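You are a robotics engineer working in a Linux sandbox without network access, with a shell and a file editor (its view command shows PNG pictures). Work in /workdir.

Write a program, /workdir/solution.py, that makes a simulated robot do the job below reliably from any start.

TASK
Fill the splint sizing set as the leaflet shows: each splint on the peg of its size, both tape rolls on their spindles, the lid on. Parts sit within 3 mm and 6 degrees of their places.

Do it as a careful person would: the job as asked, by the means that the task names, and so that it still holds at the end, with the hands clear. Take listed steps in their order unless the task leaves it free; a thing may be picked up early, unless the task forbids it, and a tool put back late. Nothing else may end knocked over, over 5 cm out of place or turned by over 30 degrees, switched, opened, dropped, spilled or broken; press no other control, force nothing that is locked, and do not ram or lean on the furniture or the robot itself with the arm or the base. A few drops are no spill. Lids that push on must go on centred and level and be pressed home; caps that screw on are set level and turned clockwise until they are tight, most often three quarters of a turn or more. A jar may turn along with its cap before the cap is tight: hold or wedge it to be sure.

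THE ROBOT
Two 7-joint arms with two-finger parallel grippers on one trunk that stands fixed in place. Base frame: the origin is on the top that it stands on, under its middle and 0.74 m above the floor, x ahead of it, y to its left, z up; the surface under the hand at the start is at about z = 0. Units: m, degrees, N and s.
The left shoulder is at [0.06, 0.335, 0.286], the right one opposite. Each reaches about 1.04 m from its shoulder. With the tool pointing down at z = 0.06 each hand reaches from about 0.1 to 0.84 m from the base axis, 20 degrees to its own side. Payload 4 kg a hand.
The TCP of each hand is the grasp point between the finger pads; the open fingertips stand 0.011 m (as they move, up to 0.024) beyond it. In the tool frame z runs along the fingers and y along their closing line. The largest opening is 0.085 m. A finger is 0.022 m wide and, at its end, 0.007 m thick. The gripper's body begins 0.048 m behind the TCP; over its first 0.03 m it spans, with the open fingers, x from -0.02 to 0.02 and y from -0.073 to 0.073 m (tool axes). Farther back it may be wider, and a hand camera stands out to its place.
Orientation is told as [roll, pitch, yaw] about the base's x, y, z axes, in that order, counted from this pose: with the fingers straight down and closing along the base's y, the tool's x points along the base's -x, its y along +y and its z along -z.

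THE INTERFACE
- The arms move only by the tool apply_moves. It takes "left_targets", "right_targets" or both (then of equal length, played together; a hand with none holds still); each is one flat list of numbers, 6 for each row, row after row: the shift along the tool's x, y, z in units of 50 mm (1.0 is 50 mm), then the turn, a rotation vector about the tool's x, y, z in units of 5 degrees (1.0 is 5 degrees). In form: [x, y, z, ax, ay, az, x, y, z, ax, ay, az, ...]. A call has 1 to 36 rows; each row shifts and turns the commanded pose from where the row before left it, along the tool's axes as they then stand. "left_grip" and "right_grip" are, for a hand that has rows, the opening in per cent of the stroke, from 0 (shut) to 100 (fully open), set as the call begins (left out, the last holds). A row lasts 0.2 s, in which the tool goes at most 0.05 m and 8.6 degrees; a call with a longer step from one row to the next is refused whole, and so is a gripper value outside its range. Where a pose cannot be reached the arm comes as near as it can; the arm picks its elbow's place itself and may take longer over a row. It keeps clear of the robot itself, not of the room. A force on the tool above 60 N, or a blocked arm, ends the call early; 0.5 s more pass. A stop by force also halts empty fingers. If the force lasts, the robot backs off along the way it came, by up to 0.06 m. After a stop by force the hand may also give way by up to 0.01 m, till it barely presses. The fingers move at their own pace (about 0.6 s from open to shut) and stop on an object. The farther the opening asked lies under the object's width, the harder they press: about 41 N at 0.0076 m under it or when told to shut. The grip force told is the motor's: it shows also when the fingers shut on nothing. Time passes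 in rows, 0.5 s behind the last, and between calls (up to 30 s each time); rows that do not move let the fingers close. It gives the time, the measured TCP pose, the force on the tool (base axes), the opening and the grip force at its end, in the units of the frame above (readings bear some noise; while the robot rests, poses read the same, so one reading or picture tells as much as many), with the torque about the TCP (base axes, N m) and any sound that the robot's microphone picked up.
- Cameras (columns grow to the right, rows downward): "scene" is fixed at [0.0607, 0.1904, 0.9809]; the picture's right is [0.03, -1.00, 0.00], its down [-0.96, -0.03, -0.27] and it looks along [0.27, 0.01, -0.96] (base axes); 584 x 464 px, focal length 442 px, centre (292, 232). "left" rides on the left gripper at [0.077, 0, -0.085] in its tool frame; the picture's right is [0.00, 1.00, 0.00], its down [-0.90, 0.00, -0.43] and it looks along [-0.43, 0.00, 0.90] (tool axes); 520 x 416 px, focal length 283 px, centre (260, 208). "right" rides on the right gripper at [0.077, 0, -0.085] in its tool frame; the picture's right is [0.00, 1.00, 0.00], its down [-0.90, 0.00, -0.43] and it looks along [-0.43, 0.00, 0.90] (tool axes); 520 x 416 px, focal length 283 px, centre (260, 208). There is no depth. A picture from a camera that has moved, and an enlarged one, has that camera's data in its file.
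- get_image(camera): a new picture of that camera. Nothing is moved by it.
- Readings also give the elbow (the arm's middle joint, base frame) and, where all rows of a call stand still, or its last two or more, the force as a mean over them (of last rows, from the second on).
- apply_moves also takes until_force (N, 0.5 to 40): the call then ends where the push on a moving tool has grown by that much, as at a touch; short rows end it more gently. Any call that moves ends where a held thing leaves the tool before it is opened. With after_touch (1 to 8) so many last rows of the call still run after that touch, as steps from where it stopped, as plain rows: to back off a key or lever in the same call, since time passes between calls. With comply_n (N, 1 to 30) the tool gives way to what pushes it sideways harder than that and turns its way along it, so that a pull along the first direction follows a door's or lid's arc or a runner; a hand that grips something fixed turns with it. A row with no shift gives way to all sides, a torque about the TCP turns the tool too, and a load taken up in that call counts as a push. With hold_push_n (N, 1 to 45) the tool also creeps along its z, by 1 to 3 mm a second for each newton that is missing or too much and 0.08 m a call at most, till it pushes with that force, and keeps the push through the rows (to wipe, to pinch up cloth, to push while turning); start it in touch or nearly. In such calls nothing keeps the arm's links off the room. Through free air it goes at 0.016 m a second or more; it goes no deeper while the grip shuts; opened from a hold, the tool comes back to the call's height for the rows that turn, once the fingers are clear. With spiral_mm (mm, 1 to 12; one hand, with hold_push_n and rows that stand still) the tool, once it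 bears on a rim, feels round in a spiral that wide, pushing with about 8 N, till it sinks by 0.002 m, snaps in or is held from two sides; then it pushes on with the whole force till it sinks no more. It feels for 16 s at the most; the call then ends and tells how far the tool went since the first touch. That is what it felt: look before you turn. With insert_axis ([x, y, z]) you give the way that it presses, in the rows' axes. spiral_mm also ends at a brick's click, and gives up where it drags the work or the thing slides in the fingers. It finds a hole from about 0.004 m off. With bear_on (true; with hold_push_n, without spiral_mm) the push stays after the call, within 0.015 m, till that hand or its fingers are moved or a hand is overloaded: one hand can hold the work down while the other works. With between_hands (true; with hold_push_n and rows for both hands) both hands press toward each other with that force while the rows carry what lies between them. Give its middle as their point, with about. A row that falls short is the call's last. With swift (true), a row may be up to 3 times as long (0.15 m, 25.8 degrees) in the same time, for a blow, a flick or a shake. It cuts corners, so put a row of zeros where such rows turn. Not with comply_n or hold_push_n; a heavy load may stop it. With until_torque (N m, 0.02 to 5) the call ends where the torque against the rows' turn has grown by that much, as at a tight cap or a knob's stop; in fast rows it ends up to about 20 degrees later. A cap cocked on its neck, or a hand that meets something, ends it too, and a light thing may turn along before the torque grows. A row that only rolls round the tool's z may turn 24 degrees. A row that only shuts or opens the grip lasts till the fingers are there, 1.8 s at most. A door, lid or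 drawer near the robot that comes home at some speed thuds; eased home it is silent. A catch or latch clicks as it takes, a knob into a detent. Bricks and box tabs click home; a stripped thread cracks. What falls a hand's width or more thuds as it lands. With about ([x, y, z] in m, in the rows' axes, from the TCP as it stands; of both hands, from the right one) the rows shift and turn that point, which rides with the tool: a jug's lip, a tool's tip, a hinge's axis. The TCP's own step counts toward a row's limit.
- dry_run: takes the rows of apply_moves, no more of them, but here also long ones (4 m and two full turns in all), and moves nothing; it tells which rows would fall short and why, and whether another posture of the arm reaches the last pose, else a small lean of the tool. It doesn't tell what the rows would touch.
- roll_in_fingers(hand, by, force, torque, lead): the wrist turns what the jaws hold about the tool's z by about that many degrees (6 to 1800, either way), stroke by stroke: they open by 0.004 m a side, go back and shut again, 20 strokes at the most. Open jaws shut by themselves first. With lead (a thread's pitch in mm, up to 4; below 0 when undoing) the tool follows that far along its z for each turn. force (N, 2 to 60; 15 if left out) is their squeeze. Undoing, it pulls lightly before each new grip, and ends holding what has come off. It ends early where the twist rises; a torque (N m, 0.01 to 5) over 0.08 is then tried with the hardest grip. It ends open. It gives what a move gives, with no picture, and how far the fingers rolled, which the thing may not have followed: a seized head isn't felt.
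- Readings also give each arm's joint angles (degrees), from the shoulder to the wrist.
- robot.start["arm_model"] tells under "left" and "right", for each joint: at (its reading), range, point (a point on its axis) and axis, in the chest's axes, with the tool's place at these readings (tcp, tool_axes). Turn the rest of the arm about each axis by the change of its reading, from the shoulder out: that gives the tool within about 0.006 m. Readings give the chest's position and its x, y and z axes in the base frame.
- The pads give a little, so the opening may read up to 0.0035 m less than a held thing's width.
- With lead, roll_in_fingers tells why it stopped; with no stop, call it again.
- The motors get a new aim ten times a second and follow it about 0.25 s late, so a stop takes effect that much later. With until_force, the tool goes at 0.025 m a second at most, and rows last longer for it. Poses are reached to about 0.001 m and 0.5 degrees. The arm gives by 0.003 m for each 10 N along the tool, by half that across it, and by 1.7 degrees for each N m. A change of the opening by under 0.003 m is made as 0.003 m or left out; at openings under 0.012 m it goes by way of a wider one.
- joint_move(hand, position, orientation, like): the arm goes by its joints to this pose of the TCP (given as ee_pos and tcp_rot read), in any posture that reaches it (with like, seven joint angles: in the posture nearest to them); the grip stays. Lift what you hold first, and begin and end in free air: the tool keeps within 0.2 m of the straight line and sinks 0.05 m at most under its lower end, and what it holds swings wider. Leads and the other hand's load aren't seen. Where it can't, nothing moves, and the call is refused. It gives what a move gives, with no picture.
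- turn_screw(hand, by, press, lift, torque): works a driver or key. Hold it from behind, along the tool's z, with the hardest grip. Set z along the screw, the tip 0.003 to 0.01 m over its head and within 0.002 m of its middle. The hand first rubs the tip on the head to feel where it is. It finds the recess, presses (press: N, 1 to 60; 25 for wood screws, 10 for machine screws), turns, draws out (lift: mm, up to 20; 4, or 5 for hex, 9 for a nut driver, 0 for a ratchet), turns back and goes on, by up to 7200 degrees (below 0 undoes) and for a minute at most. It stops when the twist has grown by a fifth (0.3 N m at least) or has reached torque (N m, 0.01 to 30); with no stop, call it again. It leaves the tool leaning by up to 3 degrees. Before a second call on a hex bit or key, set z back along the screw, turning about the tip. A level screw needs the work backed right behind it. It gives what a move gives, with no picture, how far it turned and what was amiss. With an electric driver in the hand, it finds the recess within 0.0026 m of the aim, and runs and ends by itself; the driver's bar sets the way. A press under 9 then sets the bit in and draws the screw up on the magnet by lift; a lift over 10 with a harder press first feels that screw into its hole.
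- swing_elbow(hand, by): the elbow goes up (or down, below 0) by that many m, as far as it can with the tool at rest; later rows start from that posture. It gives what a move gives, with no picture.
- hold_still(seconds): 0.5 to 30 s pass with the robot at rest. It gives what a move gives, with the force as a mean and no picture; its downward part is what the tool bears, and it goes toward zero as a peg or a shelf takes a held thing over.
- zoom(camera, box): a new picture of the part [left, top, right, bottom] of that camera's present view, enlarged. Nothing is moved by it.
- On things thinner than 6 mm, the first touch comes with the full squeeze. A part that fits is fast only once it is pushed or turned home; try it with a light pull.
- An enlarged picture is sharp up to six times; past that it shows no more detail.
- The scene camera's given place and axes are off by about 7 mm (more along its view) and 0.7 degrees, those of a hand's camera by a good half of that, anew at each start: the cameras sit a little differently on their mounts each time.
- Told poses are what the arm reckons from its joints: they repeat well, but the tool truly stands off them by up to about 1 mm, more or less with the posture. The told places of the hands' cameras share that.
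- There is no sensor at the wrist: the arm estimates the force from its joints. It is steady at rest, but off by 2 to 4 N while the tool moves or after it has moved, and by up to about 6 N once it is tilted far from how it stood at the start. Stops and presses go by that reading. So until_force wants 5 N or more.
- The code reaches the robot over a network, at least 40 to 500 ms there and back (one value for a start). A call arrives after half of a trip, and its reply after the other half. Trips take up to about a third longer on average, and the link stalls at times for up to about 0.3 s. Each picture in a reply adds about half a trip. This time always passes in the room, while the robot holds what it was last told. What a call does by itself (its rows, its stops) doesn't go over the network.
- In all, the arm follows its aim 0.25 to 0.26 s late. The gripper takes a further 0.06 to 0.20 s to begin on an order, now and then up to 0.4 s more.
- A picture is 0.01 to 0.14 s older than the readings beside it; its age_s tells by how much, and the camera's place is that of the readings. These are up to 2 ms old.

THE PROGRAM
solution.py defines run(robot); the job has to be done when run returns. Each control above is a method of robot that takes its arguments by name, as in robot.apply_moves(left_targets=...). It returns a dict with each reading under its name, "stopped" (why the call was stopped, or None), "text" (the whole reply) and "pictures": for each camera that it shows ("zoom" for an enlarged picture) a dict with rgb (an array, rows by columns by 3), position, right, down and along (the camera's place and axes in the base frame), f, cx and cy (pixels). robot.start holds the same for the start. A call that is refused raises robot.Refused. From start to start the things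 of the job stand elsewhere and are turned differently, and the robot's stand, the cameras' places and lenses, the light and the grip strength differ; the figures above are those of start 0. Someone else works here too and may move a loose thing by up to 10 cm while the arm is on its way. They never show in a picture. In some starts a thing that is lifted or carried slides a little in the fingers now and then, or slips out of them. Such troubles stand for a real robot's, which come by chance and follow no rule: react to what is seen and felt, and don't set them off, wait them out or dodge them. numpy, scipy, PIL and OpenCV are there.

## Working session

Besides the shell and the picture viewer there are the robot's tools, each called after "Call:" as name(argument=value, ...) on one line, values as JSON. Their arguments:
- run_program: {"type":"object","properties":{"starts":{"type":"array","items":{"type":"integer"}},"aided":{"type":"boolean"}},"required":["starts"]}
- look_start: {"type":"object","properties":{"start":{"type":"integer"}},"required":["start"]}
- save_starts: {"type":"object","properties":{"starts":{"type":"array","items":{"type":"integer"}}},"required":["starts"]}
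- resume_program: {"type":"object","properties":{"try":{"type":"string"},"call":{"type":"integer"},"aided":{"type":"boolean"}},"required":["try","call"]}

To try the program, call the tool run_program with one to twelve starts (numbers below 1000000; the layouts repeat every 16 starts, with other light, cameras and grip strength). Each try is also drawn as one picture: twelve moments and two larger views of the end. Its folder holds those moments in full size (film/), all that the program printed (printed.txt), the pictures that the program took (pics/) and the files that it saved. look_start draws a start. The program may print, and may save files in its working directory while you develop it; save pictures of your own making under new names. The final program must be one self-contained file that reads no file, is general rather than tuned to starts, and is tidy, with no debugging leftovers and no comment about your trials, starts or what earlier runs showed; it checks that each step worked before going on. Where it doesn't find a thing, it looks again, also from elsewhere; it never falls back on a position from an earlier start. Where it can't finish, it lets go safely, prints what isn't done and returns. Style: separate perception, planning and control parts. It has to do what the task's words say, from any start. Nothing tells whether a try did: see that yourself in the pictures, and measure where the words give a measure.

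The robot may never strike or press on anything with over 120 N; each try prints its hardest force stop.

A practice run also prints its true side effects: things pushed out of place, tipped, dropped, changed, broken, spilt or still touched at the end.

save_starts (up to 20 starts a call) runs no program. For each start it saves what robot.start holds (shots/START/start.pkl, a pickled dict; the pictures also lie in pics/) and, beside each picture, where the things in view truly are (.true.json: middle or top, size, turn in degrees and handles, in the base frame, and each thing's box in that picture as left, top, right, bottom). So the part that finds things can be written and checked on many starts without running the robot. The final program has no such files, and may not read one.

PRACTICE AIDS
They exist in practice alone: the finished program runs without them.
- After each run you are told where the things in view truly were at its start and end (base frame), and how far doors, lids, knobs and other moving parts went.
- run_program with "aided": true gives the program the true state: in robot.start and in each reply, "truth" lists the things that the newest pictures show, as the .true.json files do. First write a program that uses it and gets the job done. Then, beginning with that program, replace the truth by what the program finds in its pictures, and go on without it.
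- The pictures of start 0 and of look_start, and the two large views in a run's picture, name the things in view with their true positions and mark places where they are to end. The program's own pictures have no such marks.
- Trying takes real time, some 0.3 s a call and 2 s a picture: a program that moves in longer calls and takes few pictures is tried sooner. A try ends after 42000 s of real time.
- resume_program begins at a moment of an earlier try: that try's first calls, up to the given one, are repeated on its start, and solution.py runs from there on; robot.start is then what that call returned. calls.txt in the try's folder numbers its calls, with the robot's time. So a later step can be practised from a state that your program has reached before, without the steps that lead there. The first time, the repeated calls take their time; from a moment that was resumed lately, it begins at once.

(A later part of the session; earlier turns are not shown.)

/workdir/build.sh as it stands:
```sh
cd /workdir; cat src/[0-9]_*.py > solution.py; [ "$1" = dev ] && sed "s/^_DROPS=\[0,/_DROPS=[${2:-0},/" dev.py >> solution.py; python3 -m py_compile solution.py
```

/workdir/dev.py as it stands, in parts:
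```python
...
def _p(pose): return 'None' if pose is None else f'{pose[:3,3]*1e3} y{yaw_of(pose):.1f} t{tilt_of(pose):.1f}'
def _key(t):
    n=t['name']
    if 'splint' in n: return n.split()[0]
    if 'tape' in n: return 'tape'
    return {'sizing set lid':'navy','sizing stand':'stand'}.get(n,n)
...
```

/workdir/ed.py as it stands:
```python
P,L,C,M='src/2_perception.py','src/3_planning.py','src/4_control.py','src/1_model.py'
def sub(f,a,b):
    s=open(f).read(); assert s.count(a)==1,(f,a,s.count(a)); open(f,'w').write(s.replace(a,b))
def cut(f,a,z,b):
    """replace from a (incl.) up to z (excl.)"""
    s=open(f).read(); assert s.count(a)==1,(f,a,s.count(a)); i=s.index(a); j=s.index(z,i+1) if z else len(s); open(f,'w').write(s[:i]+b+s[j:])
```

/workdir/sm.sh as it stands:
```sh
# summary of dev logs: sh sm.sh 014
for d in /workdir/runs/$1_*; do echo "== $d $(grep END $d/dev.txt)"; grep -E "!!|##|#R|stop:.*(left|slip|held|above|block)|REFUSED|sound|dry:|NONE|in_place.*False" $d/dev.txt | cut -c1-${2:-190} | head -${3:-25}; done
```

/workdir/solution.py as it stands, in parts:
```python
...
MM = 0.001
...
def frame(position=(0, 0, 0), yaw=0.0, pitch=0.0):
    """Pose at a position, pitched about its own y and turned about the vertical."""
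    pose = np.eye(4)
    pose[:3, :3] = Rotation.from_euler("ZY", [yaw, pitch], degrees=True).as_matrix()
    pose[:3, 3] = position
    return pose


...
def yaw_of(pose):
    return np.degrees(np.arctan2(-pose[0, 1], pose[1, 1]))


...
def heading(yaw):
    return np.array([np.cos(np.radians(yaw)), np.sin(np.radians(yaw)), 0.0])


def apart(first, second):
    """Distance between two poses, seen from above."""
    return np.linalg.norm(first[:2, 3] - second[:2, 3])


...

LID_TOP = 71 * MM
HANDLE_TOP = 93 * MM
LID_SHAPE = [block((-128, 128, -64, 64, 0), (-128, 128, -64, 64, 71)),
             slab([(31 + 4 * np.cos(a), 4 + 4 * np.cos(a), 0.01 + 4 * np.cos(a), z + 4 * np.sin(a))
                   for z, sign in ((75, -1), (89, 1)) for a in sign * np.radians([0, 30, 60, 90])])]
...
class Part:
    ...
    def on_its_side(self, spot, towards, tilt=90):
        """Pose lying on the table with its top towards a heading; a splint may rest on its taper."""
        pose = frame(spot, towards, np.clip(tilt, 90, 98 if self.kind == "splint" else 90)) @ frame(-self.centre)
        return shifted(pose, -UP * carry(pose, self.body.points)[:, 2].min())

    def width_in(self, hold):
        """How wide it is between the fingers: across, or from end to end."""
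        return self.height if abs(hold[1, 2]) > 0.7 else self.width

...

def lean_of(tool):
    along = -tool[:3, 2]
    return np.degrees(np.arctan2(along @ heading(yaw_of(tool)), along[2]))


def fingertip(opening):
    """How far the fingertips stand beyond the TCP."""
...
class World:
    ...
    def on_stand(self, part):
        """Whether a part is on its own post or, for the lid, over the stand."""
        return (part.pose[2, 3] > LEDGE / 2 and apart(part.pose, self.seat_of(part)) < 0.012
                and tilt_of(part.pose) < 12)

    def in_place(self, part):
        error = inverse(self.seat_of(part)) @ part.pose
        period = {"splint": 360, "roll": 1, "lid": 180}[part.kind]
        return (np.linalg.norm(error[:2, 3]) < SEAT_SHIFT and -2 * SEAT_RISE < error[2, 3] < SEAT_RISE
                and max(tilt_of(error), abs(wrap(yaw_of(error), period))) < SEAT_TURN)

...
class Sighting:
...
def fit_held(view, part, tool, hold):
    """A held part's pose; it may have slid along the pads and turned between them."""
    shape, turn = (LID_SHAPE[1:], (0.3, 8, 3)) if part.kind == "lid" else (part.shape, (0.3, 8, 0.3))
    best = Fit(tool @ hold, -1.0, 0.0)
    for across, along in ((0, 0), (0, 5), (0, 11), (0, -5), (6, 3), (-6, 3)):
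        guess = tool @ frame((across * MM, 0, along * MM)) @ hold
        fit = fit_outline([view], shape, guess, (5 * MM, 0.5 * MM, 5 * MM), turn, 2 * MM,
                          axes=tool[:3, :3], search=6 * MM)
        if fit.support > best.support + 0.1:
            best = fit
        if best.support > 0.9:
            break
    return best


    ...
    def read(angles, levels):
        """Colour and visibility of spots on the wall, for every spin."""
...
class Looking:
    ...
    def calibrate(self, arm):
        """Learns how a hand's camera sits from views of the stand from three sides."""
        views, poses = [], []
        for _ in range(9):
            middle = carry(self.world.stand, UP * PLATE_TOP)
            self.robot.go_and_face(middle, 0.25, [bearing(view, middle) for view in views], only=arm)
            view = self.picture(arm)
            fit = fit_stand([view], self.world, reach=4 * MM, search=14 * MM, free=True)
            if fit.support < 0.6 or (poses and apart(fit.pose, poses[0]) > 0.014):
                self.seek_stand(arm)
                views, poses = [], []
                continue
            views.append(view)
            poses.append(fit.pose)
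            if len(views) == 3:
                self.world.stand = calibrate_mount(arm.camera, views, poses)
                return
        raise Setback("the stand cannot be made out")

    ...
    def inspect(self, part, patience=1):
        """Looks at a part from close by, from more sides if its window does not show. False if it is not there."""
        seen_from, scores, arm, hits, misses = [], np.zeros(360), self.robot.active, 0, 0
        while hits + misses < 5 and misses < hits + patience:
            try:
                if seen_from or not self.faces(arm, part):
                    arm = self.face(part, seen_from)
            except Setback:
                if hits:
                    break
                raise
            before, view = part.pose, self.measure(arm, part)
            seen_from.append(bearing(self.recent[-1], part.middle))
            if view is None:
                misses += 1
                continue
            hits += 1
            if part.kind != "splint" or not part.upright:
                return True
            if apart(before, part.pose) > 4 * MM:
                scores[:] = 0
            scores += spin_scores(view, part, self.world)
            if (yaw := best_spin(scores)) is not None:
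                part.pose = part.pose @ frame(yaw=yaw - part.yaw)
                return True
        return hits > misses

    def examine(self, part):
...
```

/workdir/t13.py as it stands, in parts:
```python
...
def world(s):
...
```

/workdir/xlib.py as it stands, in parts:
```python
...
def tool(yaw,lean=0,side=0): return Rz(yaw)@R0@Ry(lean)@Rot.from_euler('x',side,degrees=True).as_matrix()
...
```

View /workdir/m.png

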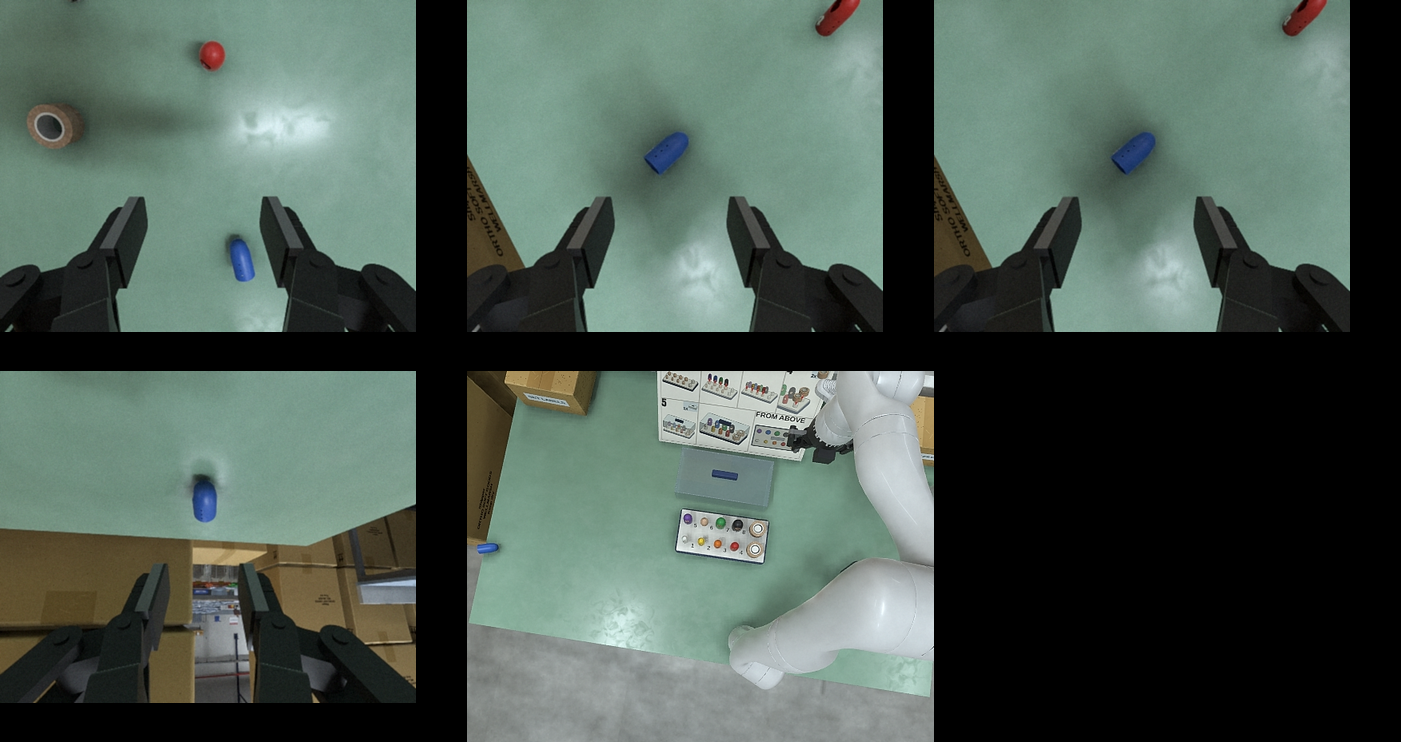

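```bash
cd /workdir && rm -rf src_v5 && cp -r src src_v5 && python3 - <<'E'
from ed import *
sub(C,"apart(fit.pose, poses[0]) > 0.014","apart(fit.pose, poses[0]) > 0.028")
sub(P,"""    shape, turn = (LID_SHAPE[1:], (0.3, 8, 3)) if part.kind == "lid" else (part.shape, (0.3, 8, 0.3))
""","""    shape, turn = (LID_SHAPE[1:], (0.3, 8, 3)) if part.kind == "lid" else (part.shape, (0.3, 8, 0.3))
    if part.width_in(hold) != part.width:
        turn = 0.3
""")
sub(M,'np.clip(tilt, 90, 98 if self.kind == "splint" else 90)','np.clip(tilt, 90, 100 if self.kind == "splint" else 90)')
sub(C,"""                part.pose = part.pose @ frame(yaw=yaw - part.yaw)
                return True
        return hits > misses""","""                part.pose = part.pose @ frame(yaw=yaw - part.yaw)
                if hits > 1 or self.world.in_place(part) or not self.world.on_stand(part):
                    return True
        return hits > misses""")
sub(C,'''"""Looks at a part from close by, from more sides if its window does not show. False if it is not there."""''',
 '''"""Looks at a part from close by, from more sides while its spin is in doubt. False if it is not there."""''')
E
sh build.sh; awk 'length>120{print FILENAME": "FNR": "length}' src/*.py
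python3 - <<'E'
import ast,re
src=open('/workdir/solution.py').read()
t=ast.parse(src)
names=set()
for n in ast.walk(t):
    if isinstance(n,(ast.FunctionDef,ast.ClassDef)): names.add(n.name)
    if isinstance(n,ast.Assign):
        for x in n.targets:
            for y in ast.walk(x):
                if isinstance(y,ast.Name): names.add(y.id)
                if isinstance(y,ast.Attribute): names.add(y.attr)
    if isinstance(n,(ast.Import,ast.ImportFrom)):
        for a in n.names: names.add(a.asname or a.name)
for n in sorted(names):
    if len(re.findall(r'\b'+re.escape(n)+r'\b',src))<2: print('unused',n)
for f in ast.walk(t):
    if isinstance(f,ast.FunctionDef):
        used={y.id for y in ast.walk(f) if isinstance(y,ast.Name) and isinstance(y.ctx,ast.Load)}
        for a in f.args.args:
            if a.arg not in used and a.arg!='self': print('unused arg',f.name,a.arg)
        for y in ast.walk(f):
            if isinstance(y,ast.Name) and isinstance(y.ctx,ast.Store) and y.id not in used and y.id!='_': print('unused var',f.name,y.id)
E
```

```text
unused LID_TOP
unused lean_of
```

```bash
cd /workdir && python3 - <<'E'
from ed import *
sub(M,"LID_TOP = 71 * MM\n","")
sub(M,'''def lean_of(tool):
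    along = -tool[:3, 2]
    return np.degrees(np.arctan2(along @ heading(yaw_of(tool)), along[2]))


''',"")
sub('/workdir/dev.py',"def _key(t):",'''def lean_of(tool):
    along = -tool[:3, 2]
    return np.degrees(np.arctan2(along @ heading(yaw_of(tool)), along[2]))
def _key(t):''')
E
sh build.sh dev 0; tail -3 solution.py; grep -n "^_DROPS" solution.py
```

```text
def run(robot):
    t=_time.process_time(); _run(_Spy(robot)); _log('END cpu',round(_time.process_time()-t))
    for k,v in _TRUE.items(): _log('TRUE',k,v[0]*1e3,v[1:])
2444:_DROPS=[0,0.35]
```

Call:
run_program(starts=[64,65,66,67,68,69,70,71,72,73,74,75], aided=true)

```text
start 64: the program ran to its end; ended at 465 s after 398 calls; force stops 0; side effects: none; picture: runs/020_start64/film.png
truly, at the start (base frame, m): sizing stand middle [0.371, 0.223, 0.025], turned -139.0 degrees; white mallet splint middle [0.538, 0.343, 0.02], turned 27.0 degrees; yellow mallet splint middle [0.176, 0.169, 0.021], turned -171.0 degrees; orange mallet splint middle [0.296, -0.019, 0.022], turned -175.0 degrees; red mallet splint middle [0.552, 0.254, 0.023], turned 103.0 degrees; purple mallet splint middle [0.212, 0.108, 0.024], turned 89.0 degrees; blue mallet splint middle [0.134, 0.212, 0.025], turned -102.0 degrees; green mallet splint middle [0.497, 0.448, 0.026], turned -7.0 degrees; black mallet splint middle [0.273, 0.335, 0.027], turned -164.0 degrees; strapping tape roll middle [0.573, 0.48, 0.013], turned 120.0 degrees; strapping tape roll middle [0.166, 0.053, 0.013], turned 64.0 degrees; sizing set lid middle [0.46, 0.09, 0.047], turned -134.0 degrees; sizing set leaflet middle [0.593, -0.038, 0.133], turned -137.0 degrees
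truly, at the end (base frame, m): sizing stand middle [0.371, 0.224, 0.025], turned -139.0 degrees; white mallet splint middle [0.429, 0.312, 0.042], turned -138.0 degrees; yellow mallet splint middle [0.395, 0.282, 0.043], turned -139.0 degrees; orange mallet splint middle [0.359, 0.251, 0.044], turned -138.0 degrees; red mallet splint middle [0.326, 0.221, 0.045], turned -141.0 degrees; purple mallet splint middle [0.467, 0.269, 0.046], turned -139.0 degrees; blue mallet splint middle [0.433, 0.238, 0.047], turned -138.0 degrees; green mallet splint middle [0.398, 0.208, 0.048], turned -138.0 degrees; black mallet splint middle [0.364, 0.178, 0.049], turned -138.0 degrees; strapping tape roll middle [0.321, 0.14, 0.035], turned 22.0 degrees; strapping tape roll middle [0.283, 0.184, 0.035], turned 94.0 degrees; sizing set lid middle [0.372, 0.223, 0.061], turned -138.0 degrees; sizing set leaflet middle [0.593, -0.038, 0.133], turned -137.0 degrees; set sleeves carton middle [0.237, -0.414, 0.06], turned -133.0 degrees
The set is filled and closed.

start 65: the program ran to its end; ended at 683 s after 466 calls; force stops 0; side effects: none; picture: runs/020_start65/film.png
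truly, at the start (base frame, m): sizing stand middle [0.352, 0.202, 0.025], turned -136.0 degrees; white mallet splint middle [0.534, 0.37, 0.02], turned 12.0 degrees; yellow mallet splint middle [0.171, -0.081, 0.021], turned -123.0 degrees; orange mallet splint middle [0.131, 0.188, 0.022], turned -45.0 degrees; red mallet splint middle [0.394, 0.426, 0.023], turned 146.0 degrees; purple mallet splint middle [0.278, -0.03, 0.024], turned -79.0 degrees; blue mallet splint middle [0.219, 0.01, 0.025], turned -142.0 degrees; green mallet splint middle [0.48, 0.515, 0.026], turned 30.0 degrees; black mallet splint middle [0.313, 0.363, 0.027], turned 67.0 degrees; strapping tape roll middle [0.458, 0.35, 0.013], turned 155.0 degrees; strapping tape roll middle [0.256, 0.322, 0.013], turned 74.0 degrees; sizing set lid middle [0.467, 0.099, 0.047], turned -135.0 degrees; sizing set leaflet middle [0.585, -0.048, 0.133], turned -135.0 degrees
truly, at the end (base frame, m): sizing stand middle [0.352, 0.202, 0.025], turned -136.0 degrees; white mallet splint middle [0.406, 0.294, 0.042], turned -135.0 degrees; yellow mallet splint middle [0.373, 0.262, 0.043], turned -136.0 degrees; orange mallet splint middle [0.34, 0.229, 0.044], turned -135.0 degrees; red mallet splint middle [0.307, 0.197, 0.045], turned -136.0 degrees; purple mallet splint middle [0.447, 0.252, 0.046], turned -135.0 degrees; blue mallet splint middle [0.413, 0.22, 0.047], turned -137.0 degrees; green mallet splint middle [0.381, 0.188, 0.048], turned -135.0 degrees; black mallet splint middle [0.348, 0.155, 0.049], turned -136.0 degrees; strapping tape roll middle [0.306, 0.116, 0.035], turned 139.0 degrees; strapping tape roll middle [0.266, 0.158, 0.035], turned 36.0 degrees; sizing set lid middle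 [0.352, 0.203, 0.061], turned -135.0 degrees; sizing set leaflet middle [0.585, -0.048, 0.133], turned -135.0 degrees
orange splint (size 3): the fingers have missed the orange splint (size 3)
The set is filled and closed.

start 66: the program ran to its end; ended at 572 s after 481 calls; force stops 0; side effects: none; picture: runs/020_start66/film.png
truly, at the start (base frame, m): sizing stand middle [0.325, 0.267, 0.025], turned 0.0 degrees; white mallet splint middle [0.545, 0.361, 0.02], turned 2.0 degrees; yellow mallet splint middle [0.077, 0.044, 0.021], turned 175.0 degrees; orange mallet splint middle [0.132, -0.026, 0.022], turned 51.0 degrees; red mallet splint middle [0.544, 0.302, 0.023], turned -53.0 degrees; purple mallet splint middle [0.188, 0.145, 0.024], turned 52.0 degrees; blue mallet splint middle [0.227, 0.045, 0.025], turned -130.0 degrees; green mallet splint middle [0.616, 0.252, 0.026], turned -163.0 degrees; black mallet splint middle [0.472, 0.474, 0.027], turned 26.0 degrees; strapping tape roll middle [0.639, 0.317, 0.013], turned 63.0 degrees; strapping tape roll middle [0.143, 0.065, 0.013], turned -13.0 degrees; sizing set lid middle [0.467, 0.099, 0.047], turned -135.0 degrees; sizing set leaflet middle [0.579, -0.042, 0.133], turned -135.0 degrees
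truly, at the end (base frame, m): sizing stand middle [0.325, 0.267, 0.025], turned 0.0 degrees; white mallet splint middle [0.223, 0.239, 0.042], turned 0.0 degrees; yellow mallet splint middle [0.269, 0.239, 0.043], turned 0.0 degrees; orange mallet splint middle [0.315, 0.239, 0.044], turned 0.0 degrees; red mallet splint middle [0.361, 0.239, 0.045], turned 1.0 degrees; purple mallet splint middle [0.222, 0.296, 0.046], turned 0.0 degrees; blue mallet splint middle [0.268, 0.296, 0.047], turned 0.0 degrees; green mallet splint middle [0.315, 0.296, 0.048], turned -2.0 degrees; black mallet splint middle [0.36, 0.297, 0.049], turned 1.0 degrees; strapping tape roll middle [0.418, 0.238, 0.035], turned 39.0 degrees; strapping tape roll middle [0.418, 0.296, 0.035], turned 29.0 degrees; sizing set lid middle [0.325, 0.267, 0.061], turned 0.0 degrees; set sleeves carton middle [0.237, -0.414, 0.06], turned -133.0 degrees; sizing set leaflet middle [0.579, -0.042, 0.133], turned -135.0 degrees
black splint (size 8): the black splint (size 8) has been moved
lid: the left arm was stopped (stopped in row 5 (left hand): the held thing left the tool; the commanded pose is now the measured one)
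The set is filled and closed.

start 67: the program ran to its end; ended at 633 s after 479 calls; force stops 0; side effects: none; picture: runs/020_start67/film.png
truly, at the start (base frame, m): sizing stand middle [0.214, -0.056, 0.025], turned -43.0 degrees; white mallet splint middle [0.05, 0.196, 0.02], turned 129.0 degrees; yellow mallet splint middle [0.327, -0.311, 0.021], turned 66.0 degrees; orange mallet splint middle [0.47, -0.063, 0.022], turned 29.0 degrees; red mallet splint middle [0.291, -0.225, 0.023], turned -70.0 degrees; purple mallet splint middle [0.373, -0.174, 0.024], turned 132.0 degrees; blue mallet splint middle [0.256, -0.269, 0.025], turned 119.0 degrees; green mallet splint middle [-0.012, 0.138, 0.026], turned 96.0 degrees; black mallet splint middle [0.039, -0.113, 0.027], turned -101.0 degrees; strapping tape roll middle [0.047, 0.101, 0.013], turned -106.0 degrees; strapping tape roll middle [0.176, -0.253, 0.013], turned -127.0 degrees; sizing set lid middle [0.332, 0.042, 0.047], turned -46.0 degrees; sizing set leaflet middle [0.5, 0.13, 0.133], turned -46.0 degrees
truly, at the end (base frame, m): sizing stand middle [0.214, -0.056, 0.025], turned -43.0 degrees; white mallet splint middle [0.12, -0.007, 0.042], turned -44.0 degrees; yellow mallet splint middle [0.153, -0.038, 0.043], turned -43.0 degrees; orange mallet splint middle [0.188, -0.069, 0.044], turned -43.0 degrees; red mallet splint middle [0.221, -0.101, 0.045], turned -43.0 degrees; purple mallet splint middle [0.159, 0.036, 0.046], turned -42.0 degrees; blue mallet splint middle [0.193, 0.004, 0.047], turned -43.0 degrees; green mallet splint middle [0.227, -0.027, 0.048], turned -43.0 degrees; black mallet splint middle [0.261, -0.058, 0.049], turned -43.0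 degrees; strapping tape roll middle [0.263, -0.14, 0.035], turned -131.0 degrees; strapping tape roll middle [0.302, -0.098, 0.035], turned -97.0 degrees; sizing set lid middle [0.214, -0.055, 0.061], turned -43.0 degrees; sizing set leaflet middle [0.5, 0.13, 0.133], turned -46.0 degrees
The set is filled and closed.

start 68: the program ran to its end; ended at 521 s after 419 calls; force stops 0; side effects: none; picture: runs/020_start68/film.png
truly, at the start (base frame, m): sizing stand middle [0.355, 0.211, 0.025], turned -135.0 degrees; white mallet splint middle [0.512, 0.311, 0.02], turned 78.0 degrees; yellow mallet splint middle [0.251, 0.091, 0.021], turned 131.0 degrees; orange mallet splint middle [0.156, 0.032, 0.022], turned -22.0 degrees; red mallet splint middle [0.239, 0.41, 0.023], turned -121.0 degrees; purple mallet splint middle [0.21, 0.22, 0.024], turned -51.0 degrees; blue mallet splint middle [0.145, 0.181, 0.025], turned 170.0 degrees; green mallet splint middle [0.651, 0.237, 0.026], turned -98.0 degrees; black mallet splint middle [0.31, 0.388, 0.027], turned 7.0 degrees; strapping tape roll middle [0.463, 0.359, 0.013], turned -55.0 degrees; strapping tape roll middle [0.259, 0.332, 0.013], turned 179.0 degrees; sizing set lid middle [0.467, 0.099, 0.047], turned -135.0 degrees; sizing set leaflet middle [0.588, -0.04, 0.133], turned -133.0 degrees
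truly, at the end (base frame, m): sizing stand middle [0.355, 0.211, 0.025], turned -135.0 degrees; white mallet splint middle [0.407, 0.303, 0.042], turned -136.0 degrees; yellow mallet splint middle [0.375, 0.271, 0.043], turned -135.0 degrees; orange mallet splint middle [0.343, 0.238, 0.044], turned -134.0 degrees; red mallet splint middle [0.31, 0.205, 0.045], turned -135.0 degrees; purple mallet splint middle [0.448, 0.262, 0.046], turned -134.0 degrees; blue mallet splint middle [0.416, 0.229, 0.047], turned -135.0 degrees; green mallet splint middle [0.383, 0.196, 0.048], turned -134.0 degrees; black mallet splint middle [0.35, 0.164, 0.049], turned -135.0 degrees; strapping tape roll middle [0.31, 0.124, 0.035], turned -118.0 degrees; strapping tape roll middle [0.269, 0.165, 0.035], turned 140.0 degrees; sizing set lid middle [0.355, 0.211, 0.061], turned -135.0 degrees; sizing set leaflet middle [0.588, -0.04, 0.133], turned -133.0 degrees; set sleeves carton middle [0.237, -0.414, 0.06], turned -133.0 degrees
lid: the lid does not show where it was
The set is filled and closed.

start 69: the program ran to its end; ended at 695 s after 464 calls; force stops 0; side effects: none; picture: runs/020_start69/film.png
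truly, at the start (base frame, m): sizing stand middle [0.37, 0.218, 0.025], turned -135.0 degrees; white mallet splint middle [0.655, 0.236, 0.02], turned -147.0 degrees; yellow mallet splint middle [0.219, 0.078, 0.021], turned 2.0 degrees; orange mallet splint middle [0.347, 0.007, 0.022], turned -93.0 degrees; red mallet splint middle [0.508, 0.36, 0.023], turned 1.0 degrees; purple mallet splint middle [0.068, 0.056, 0.024], turned -103.0 degrees; blue mallet splint middle [0.308, 0.327, 0.025], turned 27.0 degrees; green mallet splint middle [0.516, 0.451, 0.026], turned 53.0 degrees; black mallet splint middle [0.355, 0.528, 0.027], turned 33.0 degrees; strapping tape roll middle [0.586, 0.287, 0.013], turned 125.0 degrees; strapping tape roll middle [0.221, 0.236, 0.013], turned -56.0 degrees; sizing set lid middle [0.492, 0.125, 0.047], turned -133.0 degrees; sizing set leaflet middle [0.618, -0.011, 0.133], turned -137.0 degrees
truly, at the end (base frame, m): sizing stand middle [0.37, 0.218, 0.025], turned -135.0 degrees; white mallet splint middle [0.422, 0.31, 0.042], turned -135.0 degrees; yellow mallet splint middle [0.39, 0.278, 0.043], turned -135.0 degrees; orange mallet splint middle [0.357, 0.245, 0.044], turned -135.0 degrees; red mallet splint middle [0.324, 0.213, 0.045], turned -136.0 degrees; purple mallet splint middle [0.463, 0.269, 0.046], turned -135.0 degrees; blue mallet splint middle [0.431, 0.237, 0.047], turned -135.0 degrees; green mallet splint middle [0.398, 0.203, 0.048], turned -135.0 degrees; black mallet splint middle [0.366, 0.172, 0.049], turned -135.0 degrees; strapping tape roll middle [0.284, 0.173, 0.035], turned 50.0 degrees; strapping tape roll middle [0.324, 0.132, 0.035], turned -77.0 degrees; sizing set lid middle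 [0.369, 0.219, 0.061], turned -136.0 degrees; sizing set leaflet middle [0.618, -0.011, 0.133], turned -137.0 degrees; set sleeves carton middle [0.237, -0.414, 0.06], turned -133.0 degrees
The set is filled and closed.

start 70: the program ran to its end; ended at 601 s after 487 calls; force stops 0; side effects: none; picture: runs/020_start70/film.png
truly, at the start (base frame, m): sizing stand middle [0.31, 0.19, 0.025], turned -131.0 degrees; white mallet splint middle [0.562, 0.513, 0.02], turned 35.0 degrees; yellow mallet splint middle [0.113, 0.119, 0.021], turned 42.0 degrees; red mallet splint middle [0.474, 0.408, 0.023], turned -70.0 degrees; purple mallet splint middle [0.333, -0.105, 0.024], turned -144.0 degrees; blue mallet splint middle [0.195, 0.06, 0.025], turned -149.0 degrees; green mallet splint middle [0.38, 0.47, 0.026], turned 93.0 degrees; black mallet splint middle [0.445, 0.356, 0.027], turned 162.0 degrees; strapping tape roll middle [0.289, 0.377, 0.013], turned 77.0 degrees; strapping tape roll middle [0.25, -0.004, 0.013], turned 5.0 degrees; sizing set lid middle [0.547, 0.181, 0.047], turned -135.0 degrees; sizing set leaflet middle [0.569, -0.065, 0.133], turned -136.0 degrees
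truly, at the end (base frame, m): sizing stand middle [0.31, 0.19, 0.025], turned -131.0 degrees; white mallet splint middle [0.357, 0.285, 0.042], turned -132.0 degrees; yellow mallet splint middle [0.326, 0.251, 0.043], turned -131.0 degrees; orange mallet splint middle [0.296, 0.216, 0.044], turned -131.0 degrees; red mallet splint middle [0.266, 0.181, 0.045], turned -130.0 degrees; purple mallet splint middle [0.4, 0.247, 0.046], turned -131.0 degrees; blue mallet splint middle [0.37, 0.212, 0.047], turned -131.0 degrees; green mallet splint middle [0.339, 0.178, 0.048], turned -133.0 degrees; black mallet splint middle [0.309, 0.143, 0.049], turned -131.0 degrees; strapping tape roll middle [0.27, 0.1, 0.035], turned 89.0 degrees; strapping tape roll middle [0.227, 0.139, 0.035], turned -19.0 degrees; sizing set lid middle [0.311, 0.19, 0.061], turned -132.0 degrees; sizing set leaflet middle [0.569, -0.065, 0.133], turned -136.0 degrees; set sleeves carton middle [0.237, -0.414, 0.06], turned -133.0 degrees
red splint (size 4): the fingers have missed the red splint (size 4)
The set is filled and closed.

start 71: the program ran to its end; ended at 567 s after 415 calls; force stops 0; side effects: none; picture: runs/020_start71/film.png
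truly, at the start (base frame, m): sizing stand middle [0.326, 0.27, 0.025], turned -137.0 degrees; white mallet splint middle [0.549, 0.357, 0.02], turned 28.0 degrees; yellow mallet splint middle [0.168, 0.339, 0.021], turned -27.0 degrees; orange mallet splint middle [0.039, 0.115, 0.022], turned -159.0 degrees; red mallet splint middle [0.552, 0.561, 0.023], turned -179.0 degrees; purple mallet splint middle [0.093, 0.216, 0.024], turned -75.0 degrees; blue mallet splint middle [0.263, -0.035, 0.025], turned -86.0 degrees; green mallet splint middle [0.511, 0.467, 0.026], turned 20.0 degrees; black mallet splint middle [0.601, 0.374, 0.027], turned -171.0 degrees; strapping tape roll middle [0.189, 0.44, 0.013], turned 63.0 degrees; strapping tape roll middle [0.209, 0.029, 0.013], turned -5.0 degrees; sizing set lid middle [0.434, 0.139, 0.047], turned -139.0 degrees; sizing set leaflet middle [0.546, -0.02, 0.133], turned -137.0 degrees
truly, at the end (base frame, m): sizing stand middle [0.326, 0.27, 0.025], turned -137.0 degrees; white mallet splint middle [0.381, 0.36, 0.042], turned -137.0 degrees; yellow mallet splint middle [0.348, 0.329, 0.043], turned -136.0 degrees; orange mallet splint middle [0.314, 0.298, 0.044], turned -136.0 degrees; red mallet splint middle [0.281, 0.265, 0.045], turned -137.0 degrees; purple mallet splint middle [0.421, 0.318, 0.046], turned -137.0 degrees; blue mallet splint middle [0.388, 0.286, 0.047], turned -137.0 degrees; green mallet splint middle [0.353, 0.255, 0.048], turned -137.0 degrees; black mallet splint middle [0.319, 0.223, 0.049], turned -138.0 degrees; strapping tape roll middle [0.278, 0.185, 0.035], turned -50.0 degrees; strapping tape roll middle [0.238, 0.228, 0.035], turned -40.0 degrees; sizing set lid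 middle [0.326, 0.271, 0.061], turned -137.0 degrees; sizing set leaflet middle [0.546, -0.02, 0.133], turned -137.0 degrees
The set is filled and closed.

start 72: the program ran to its end; ended at 1049 s after 763 calls; force stops 0; side effects: none; picture: runs/020_start72/film.png
truly, at the start (base frame, m): sizing stand middle [0.367, 0.232, 0.025], turned -137.0 degrees; white mallet splint middle [0.57, 0.272, 0.02], turned -145.0 degrees; yellow mallet splint middle [0.115, 0.04, 0.021], turned -5.0 degrees; orange mallet splint middle [0.254, 0.016, 0.022], turned -175.0 degrees; red mallet splint middle [0.424, 0.519, 0.023], turned -139.0 degrees; purple mallet splint middle [0.285, 0.056, 0.024], turned 12.0 degrees; blue mallet splint middle [0.155, 0.093, 0.025], turned 5.0 degrees; green mallet splint middle [0.61, 0.304, 0.026], turned 168.0 degrees; black mallet splint middle [0.352, 0.378, 0.027], turned -1.0 degrees; strapping tape roll middle [0.553, 0.355, 0.013], turned 168.0 degrees; strapping tape roll middle [0.201, -0.092, 0.013], turned 50.0 degrees; sizing set lid middle [0.463, 0.117, 0.047], turned -135.0 degrees; sizing set leaflet middle [0.609, -0.027, 0.133], turned -133.0 degrees
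truly, at the end (base frame, m): sizing stand middle [0.366, 0.231, 0.025], turned -137.0 degrees; white mallet splint middle [0.422, 0.321, 0.042], turned -138.0 degrees; yellow mallet splint middle [0.388, 0.289, 0.043], turned -139.0 degrees; orange mallet splint middle [0.355, 0.259, 0.044], turned -136.0 degrees; red mallet splint middle [0.321, 0.227, 0.045], turned -139.0 degrees; purple mallet splint middle [0.462, 0.278, 0.046], turned -138.0 degrees; blue mallet splint middle [0.428, 0.247, 0.047], turned -137.0 degrees; green mallet splint middle [0.393, 0.216, 0.048], turned -138.0 degrees; black mallet splint middle [0.36, 0.184, 0.049], turned -136.0 degrees; strapping tape roll middle [0.317, 0.147, 0.035], turned 108.0 degrees; strapping tape roll middle [0.278, 0.19, 0.035], turned 68.0 degrees; sizing set lid middle [0.367, 0.232, 0.061], turned -138.0 degrees; sizing set leaflet middle [0.609, -0.027, 0.133], turned -133.0 degrees; set sleeves carton middle [0.237, -0.414, 0.06], turned -133.0 degrees
The set is filled and closed.

start 73: the program ran to its end; ended at 566 s after 440 calls; force stops 0; side effects: none; picture: runs/020_start73/film.png
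truly, at the start (base frame, m): sizing stand middle [0.279, 0.314, 0.025], turned -57.0 degrees; white mallet splint middle [0.488, 0.359, 0.02], turned -21.0 degrees; yellow mallet splint middle [0.315, -0.036, 0.021], turned 120.0 degrees; orange mallet splint middle [0.084, 0.041, 0.022], turned 73.0 degrees; red mallet splint middle [0.424, 0.391, 0.023], turned 128.0 degrees; purple mallet splint middle [0.14, 0.208, 0.024], turned 13.0 degrees; blue mallet splint middle [0.123, -0.005, 0.025], turned -155.0 degrees; green mallet splint middle [0.613, 0.241, 0.026], turned -87.0 degrees; black mallet splint middle [0.55, 0.543, 0.027], turned 60.0 degrees; strapping tape roll middle [0.546, 0.288, 0.013], turned 81.0 degrees; strapping tape roll middle [0.217, 0.156, 0.013], turned -18.0 degrees; sizing set lid middle [0.413, 0.114, 0.047], turned -138.0 degrees; sizing set leaflet middle [0.599, -0.023, 0.133], turned -135.0 degrees
truly, at the end (base frame, m): sizing stand middle [0.279, 0.314, 0.025], turned -57.0 degrees; white mallet splint middle [0.2, 0.384, 0.042], turned -57.0 degrees; yellow mallet splint middle [0.225, 0.346, 0.043], turned -57.0 degrees; orange mallet splint middle [0.25, 0.308, 0.044], turned -58.0 degrees; red mallet splint middle [0.276, 0.269, 0.045], turned -57.0 degrees; purple mallet splint middle [0.249, 0.416, 0.046], turned -56.0 degrees; blue mallet splint middle [0.274, 0.378, 0.047], turned -56.0 degrees; green mallet splint middle [0.299, 0.339, 0.048], turned -56.0 degrees; black mallet splint middle [0.324, 0.3, 0.049], turned -58.0 degrees; strapping tape roll middle [0.306, 0.221, 0.035], turned 84.0 degrees; strapping tape roll middle [0.354, 0.253, 0.035], turned -64.0 degrees; sizing set lid middle [0.279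, 0.314, 0.061], turned -57.0 degrees
purple splint (size 5): the fingers have missed the purple splint (size 5)
The set is filled and closed.

start 74: the program ran to its end; ended at 508 s after 457 calls; force stops 0; side effects: none; picture: runs/020_start74/film.png
truly, at the start (base frame, m): sizing stand middle [0.336, 0.299, 0.025], turned 158.0 degrees; white mallet splint middle [0.62, 0.475, 0.02], turned -175.0 degrees; yellow mallet splint middle [0.088, 0.103, 0.021], turned -139.0 degrees; orange mallet splint middle [0.244, 0.098, 0.022], turned 43.0 degrees; red mallet splint middle [0.558, 0.293, 0.023], turned 30.0 degrees; purple mallet splint middle [0.178, 0.026, 0.024], turned 160.0 degrees; blue mallet splint middle [0.18, -0.043, 0.025], turned 9.0 degrees; green mallet splint middle [0.591, 0.249, 0.026], turned 128.0 degrees; black mallet splint middle [0.412, 0.457, 0.027], turned -46.0 degrees; strapping tape roll middle [0.497, 0.419, 0.013], turned 97.0 degrees; strapping tape roll middle [0.256, -0.025, 0.013], turned -161.0 degrees; sizing set lid middle [0.466, 0.112, 0.047], turned -134.0 degrees; sizing set leaflet middle [0.546, -0.083, 0.133], turned -133.0 degrees
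truly, at the end (base frame, m): sizing stand middle [0.336, 0.299, 0.025], turned 158.0 degrees; white mallet splint middle [0.441, 0.288, 0.042], turned 159.0 degrees; yellow mallet splint middle [0.399, 0.305, 0.043], turned 159.0 degrees; orange mallet splint middle [0.356, 0.322, 0.044], turned 159.0 degrees; red mallet splint middle [0.313, 0.338, 0.045], turned 159.0 degrees; purple mallet splint middle [0.42, 0.234, 0.046], turned 159.0 degrees; blue mallet splint middle [0.377, 0.25, 0.047], turned 159.0 degrees; green mallet splint middle [0.334, 0.268, 0.048], turned 158.0 degrees; black mallet splint middle [0.291, 0.285, 0.049], turned 159.0 degrees; strapping tape roll middle [0.24, 0.306, 0.035], turned 9.0 degrees; strapping tape roll middle [0.26, 0.36, 0.035], turned -57.0 degrees; sizing set lid middle [0.336, 0.299, 0.061], turned 158.0 degrees; set sleeves carton middle [0.237, -0.414, 0.06], turned -133.0 degrees; sizing set leaflet middle [0.546, -0.083, 0.133], turned -133.0 degrees
The set is filled and closed.

start 75: the program ran to its end; ended at 645 s after 409 calls; force stops 0; side effects: none; picture: runs/020_start75/film.png
truly, at the start (base frame, m): sizing stand middle [0.244, 0.199, 0.025], turned 151.0 degrees; white mallet splint middle [0.378, 0.593, 0.02], turned 92.0 degrees; yellow mallet splint middle [0.34, 0.343, 0.021], turned 34.0 degrees; orange mallet splint middle [0.215, 0.047, 0.022], turned 145.0 degrees; red mallet splint middle [0.396, 0.278, 0.023], turned -18.0 degrees; purple mallet splint middle [0.248, -0.032, 0.024], turned -43.0 degrees; blue mallet splint middle [0.151, -0.064, 0.025], turned 13.0 degrees; green mallet splint middle [0.606, 0.345, 0.026], turned 15.0 degrees; black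 mallet splint middle [0.459, 0.475, 0.027], turned 148.0 degrees; strapping tape roll middle [0.455, 0.348, 0.013], turned 166.0 degrees; strapping tape roll middle [0.319, -0.08, 0.013], turned -114.0 degrees; sizing set lid middle [0.486, 0.113, 0.047], turned -133.0 degrees; sizing set leaflet middle [0.592, -0.038, 0.133], turned -135.0 degrees
truly, at the end (base frame, m): sizing stand middle [0.244, 0.2, 0.025], turned 151.0 degrees; white mallet splint middle [0.347, 0.175, 0.042], turned 151.0 degrees; yellow mallet splint middle [0.307, 0.197, 0.043], turned 152.0 degrees; orange mallet splint middle [0.266, 0.22, 0.044], turned 150.0 degrees; red mallet splint middle [0.226, 0.242, 0.045], turned 151.0 degrees; purple mallet splint middle [0.32, 0.124, 0.046], turned 152.0 degrees; blue mallet splint middle [0.279, 0.147, 0.047], turned 152.0 degrees; green mallet splint middle [0.239, 0.168, 0.048], turned 152.0 degrees; black mallet splint middle [0.198, 0.191, 0.049], turned 151.0 degrees; strapping tape roll middle [0.149, 0.219, 0.035], turned 41.0 degrees; strapping tape roll middle [0.177, 0.27, 0.035], turned -124.0 degrees; sizing set lid middle [0.245, 0.2, 0.061], turned -28.0 degrees; sizing set leaflet middle [0.592, -0.038, 0.133], turned -135.0 degrees
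green splint (size 7): the fingers have missed the green splint (size 7)
The set is filled and closed.
```

```bash
cd /workdir; sh sm.sh 020 170 14; grep -h "transfer ==" runs/020_start72/dev.txt | cut -c1-150
```

```text
== /workdir/runs/020_start64 [465s c398] END cpu 23
[270s c215] in_place red splint (size 4) False [0.2 0.1 0. ] y-4.7 t0.0
[437s c375] review #R flagged []
== /workdir/runs/020_start65 [682s c466] END cpu 29
[297s c199]   stop: apply_moves stopped in row 13 (left hand): the force on the tool changed by as much as was asked; the commanded pose now lies on the row's lin
[372s c248]   !! advance the fingers have missed the orange splint (size 3)
[374s c250] ## TRUTH moved orange [131. 188.  22.] (-45.0, 0) -> [109. 251.  22.] -48.0 0
[521s c344] in_place white splint (size 1) False [-0.   0.   3.9] y-1.0 t0.0
[548s c363]   stop: apply_moves stopped in row 13 (left hand): the force on the tool changed by as much as was asked; the commanded pose now lies on the row's lin
[645s c443] review #R flagged []
== /workdir/runs/020_start66 [571s c481] END cpu 31
[61s c44] ## TRUTH moved black [472. 474.  27.] (26.0, 0) -> [519. 408.  27.] 26.0 0
[61s c45]   !! advance the black splint (size 8) has been moved
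[84s c68]   stop: apply_moves stopped in row 14 (left hand): the force on the tool changed by as much as was asked; the commanded pose now lies on the row's lin
[508s c421] review #R flagged []
[524s c432]   stop: apply_moves stopped in row 5 (left hand): the held thing left the tool; the commanded pose is now the measured one
[524s c432]   !! advance the left arm was stopped (stopped in row 5 (left hand): the held thing left the tool; the commanded pose is now the measured one)
[536s c457] review #R flagged []
== /workdir/runs/020_start67 [632s c479] END cpu 30
[280s c197] in_place purple splint (size 5) False [-0.   0.2  0. ] y14.4 t0.0
[285s c201] in_place purple splint (size 5) False [0.4 0.2 0. ] y14.3 t0.0
[381s c284] in_place orange splint (size 3) False [0.1 0.1 0. ] y-6.8 t0.0
[386s c288] in_place orange splint (size 3) False [-0.1  0.3  0. ] y-6.2 t0.0
[601s c456] review #R flagged []
== /workdir/runs/020_start68 [521s c419] END cpu 25
[471s c383] review #R flagged []
[477s c388]   !! advance the lid does not show where it was
== /workdir/runs/020_start69 [694s c464] END cpu 30
[391s c251]   stop: apply_moves stopped in row 14 (left hand): the force on the tool changed by as much as was asked; the commanded pose now lies on the row's lin
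[645s c420]   stop: apply_moves stopped in row 14 (left hand): the force on the tool changed by as much as was asked; the commanded pose now lies on the row's lin
[658s c441] review #R flagged []
== /workdir/runs/020_start70 [600s c487] END cpu 31
[161s c125]   stop: apply_moves stopped in row 13 (left hand): the force on the tool changed by as much as was asked; the commanded pose now lies on the row's lin
[164s c129] in_place blue splint (size 6) False [ 0. -0.  0.] y3.7 t0.0
[169s c133] in_place blue splint (size 6) False [0.6 0.1 0. ] y3.7 t0.0
[200s c160] in_place blue splint (size 6) False [ 0.1 -0.   0. ] y-4.6 t0.0
[287s c233]   !! advance the fingers have missed the red splint (size 4)
[289s c235] ## TRUTH moved red [474. 408.  23.] (-70.0, 0) -> [443. 325.  23.] -69.0 0
[315s c259]   stop: apply_moves stopped in row 14 (left hand): the force on the tool changed by as much as was asked; the commanded pose now lies on the row's lin
[481s c379]   stop: apply_moves stopped in row 14 (left hand): the force on the tool changed by as much as was asked; the commanded pose now lies on the row's lin
[522s c414]   stop: apply_moves stopped in row 13 (left hand): the force on the tool changed by as much as was asked; the commanded pose now lies on the row's lin
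[568s c464] review #R flagged []
== /workdir/runs/020_start71 [566s c415] END cpu 24
[534s c392] review #R flagged []
== /workdir/runs/020_start72 [1048s c763] END cpu 49
[116s c75] in_place black splint (size 8) False [0.1 0.  0. ] y3.6 t0.0
[145s c98] in_place black splint (size 8) False [-0.4  0.3  0. ] y-12.1 t0.0
[150s c102] in_place black splint (size 8) False [0.3 0.2 0. ] y-12.1 t0.0
[184s c129] in_place black splint (size 8) False [ 0.5 -0.1  0. ] y8.3 t0.0
[227s c161] in_place black splint (size 8) False [0.1 0.5 0. ] y-7.8 t0.0
[270s c193] in_place black splint (size 8) False [0.7 0.  0. ] y7.8 t0.0
[313s c225] in_place black splint (size 8) False [0.1 0.3 0. ] y-6.2 t0.0
[357s c257] in_place black splint (size 8) False [0.6 0.  0. ] y7.7 t0.0
[400s c289] in_place black splint (size 8) False [0.1 0.5 0. ] y-9.1 t0.0
[444s c321] in_place black splint (size 8) False [0.4 0.  0. ] y9.0 t0.0
[487s c353] in_place black splint (size 8) False [0.  0.2 0. ] y-6.0 t0.0
[531s c385] in_place black splint (size 8) False [0.2 0.  0. ] y7.1 t0.0
[754s c530]   stop: apply_moves stopped in row 14 (left hand): the force on the tool changed by as much as was asked; the commanded pose now lies on the row's lin
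[791s c561] in_place red splint (size 4) False [ 0.1 -0.   3.1] y1.3 t0.0
== /workdir/runs/020_start73 [565s c440] END cpu 27
[205s c154]   !! advance the fingers have missed the purple splint (size 5)
[209s c158] ## TRUTH moved purple [140. 208.  24.] (13.0, 0) -> [ 81. 203.  24.] 13.0 0
[431s c321]   stop: apply_moves stopped in row 13 (left hand): the force on the tool changed by as much as was asked; the commanded pose now lies on the row's lin
[516s c400] in_place orange splint (size 3) False [0.  0.  3.5] y0.0 t0.0
[516s c404] review #R flagged ['orange']
== /workdir/runs/020_start74 [508s c457] END cpu 27
[217s c178]   stop: apply_moves stopped in row 13 (left hand): the force on the tool changed by as much as was asked; the commanded pose now lies on the row's lin
[245s c205]   stop: apply_moves stopped in row 13 (left hand): the force on the tool changed by as much as was asked; the commanded pose now lies on the row's lin
[248s c209] in_place orange splint (size 3) False [ 0. -0.  0.] y3.7 t0.0
[252s c213] in_place orange splint (size 3) False [0.1 0.  0. ] y3.7 t0.0
[320s c274] in_place yellow splint (size 2) False [-0.4  0.2  0. ] y-5.2 t0.0
[368s c324] in_place white splint (size 1) False [-0.2  0.5  0. ] y8.9 t0.0
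[375s c329] in_place white splint (size 1) False [-0.1 -0.   0. ] y9.0 t0.0
[435s c384]   stop: apply_moves stopped in row 13 (left hand): the force on the tool changed by as much as was asked; the commanded pose now lies on the row's lin
[469s c413]   stop: apply_moves stopped in row 13 (left hand): the force on the tool changed by as much as was asked; the commanded pose now lies on the row's lin
[479s c434] review #R flagged []
== /workdir/runs/020_start75 [643s c409] END cpu 25
[103s c57]   stop: apply_moves stopped in row 13 (left hand): the force on the tool changed by as much as was asked; the commanded pose now lies on the row's lin
[132s c75]   !! advance the fingers have missed the green splint (size 7)
[134s c77] ## TRUTH moved green [606. 345.  26.] (15.0, 0) -> [573. 402.  26.] 15.0 0
[166s c97]   stop: apply_moves stopped in row 13 (left hand): the force on the tool changed by as much as was asked; the commanded pose now lies on the row's lin
[530s c332]   stop: apply_moves stopped in row 13 (left hand): the force on the tool changed by as much as was asked; the commanded pose now lies on the row's lin
[597s c385] review #R flagged []
[68s c42] transfer == black splint (size 8) left yaw -134 lean -8 open 41 spin 0 goal [360.4 185.6  22. ] y-137.5 t0.0
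[116s c75] transfer == black splint (size 8) left yaw -80 lean -0 open 41 spin 0 goal [360.2 186.3  22. ] y-137.7 t0.0
[150s c102] transfer == black splint (size 8) left yaw 168 lean 0 open 41 spin 0 goal [361.1 185.2  22. ] y-137.7 t0.0
[184s c129] transfer == black splint (size 8) left yaw -87 lean -0 open 41 spin 0 goal [360.3 185.9  22. ] y-137.8 t0.0
[227s c161] transfer == black splint (size 8) left yaw 88 lean -0 open 41 spin 0 goal [359.3 184.4  22. ] y-137.8 t0.0
[270s c193] transfer == black splint (size 8) left yaw -82 lean -0 open 41 spin 0 goal [359.8 185.7  22. ] y-137.8 t0.0
[313s c225] transfer == black splint (size 8) left yaw 90 lean 0 open 41 spin 0 goal [359.4 185.   22. ] y-137.7 t0.0
[357s c257] transfer == black splint (size 8) left yaw -82 lean -0 open 41 spin 0 goal [359.5 185.7  22. ] y-137.7 t0.0
[400s c289] transfer == black splint (size 8) left yaw 87 lean 0 open 41 spin 0 goal [359.4 184.5  22. ] y-137.8 t0.0
[444s c321] transfer == black splint (size 8) left yaw -81 lean -0 open 41 spin 0 goal [359.6 186.   22. ] y-137.7 t0.0
[487s c353] transfer == black splint (size 8) left yaw 90 lean -0 open 41 spin 0 goal [359.4 184.4  22. ] y-137.8 t0.0
[531s c385] transfer == black splint (size 8) left yaw -83 lean -0 open 41 spin 0 goal [360.  185.4  22. ] y-137.8 t0.0
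[563s c410] transfer == green splint (size 7) left yaw -150 lean 0 open 39 spin 0 goal [393.8 215.5  22. ] y-137.9 t0.0
[604s c441] transfer == blue splint (size 6) right yaw -45 lean -0 open 38 spin 0 goal [427.1 246.6  22. ] y-137.8 t0.0
[639s c460] transfer == blue splint (size 6) right yaw -45 lean -0 open 38 spin 0 goal [427.7 246.7  22. ] y-137.4 t0.0
[704s c502] transfer == purple splint (size 5) left yaw 60 lean -0 open 36 spin 0 goal [461.6 278.   22. ] y-137.4 t0.0
[762s c538] transfer == red splint (size 4) left yaw -72 lean 8 open 34 spin 0 goal [320.  228.2  22. ] y-137.8 t0.0
[810s c574] transfer == orange splint (size 3) left yaw -26 lean 0 open 33 spin 0 goal [355.1 258.   22. ] y-137.8 t0.0
[844s c601] transfer == yellow splint (size 2) left yaw -172 lean -16 open 31 spin 0 goal [388.2 289.4  22. ] y-137.7 t0.0
[894s c633] transfer == white splint (size 1) left yaw -104 lean 0 open 30 spin 0 goal [422.4 320.4  22. ] y-137.9 t0.0
[926s c660] transfer == tape roll 1 left yaw -120 lean 0 open 55 spin 78 goal [315.7 147.4  22. ] y-59.8 t0.0
[962s c688] transfer == tape roll 2 left yaw 150 lean -8 open 55 spin 156 goal [277.8 190.   22. ] y18.3 t0.0
[1012s c740] transfer == lid left yaw -136 lean 0 open 27 spin 180 goal [365.6 231.9  14. ] y42.2 t0.0
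```

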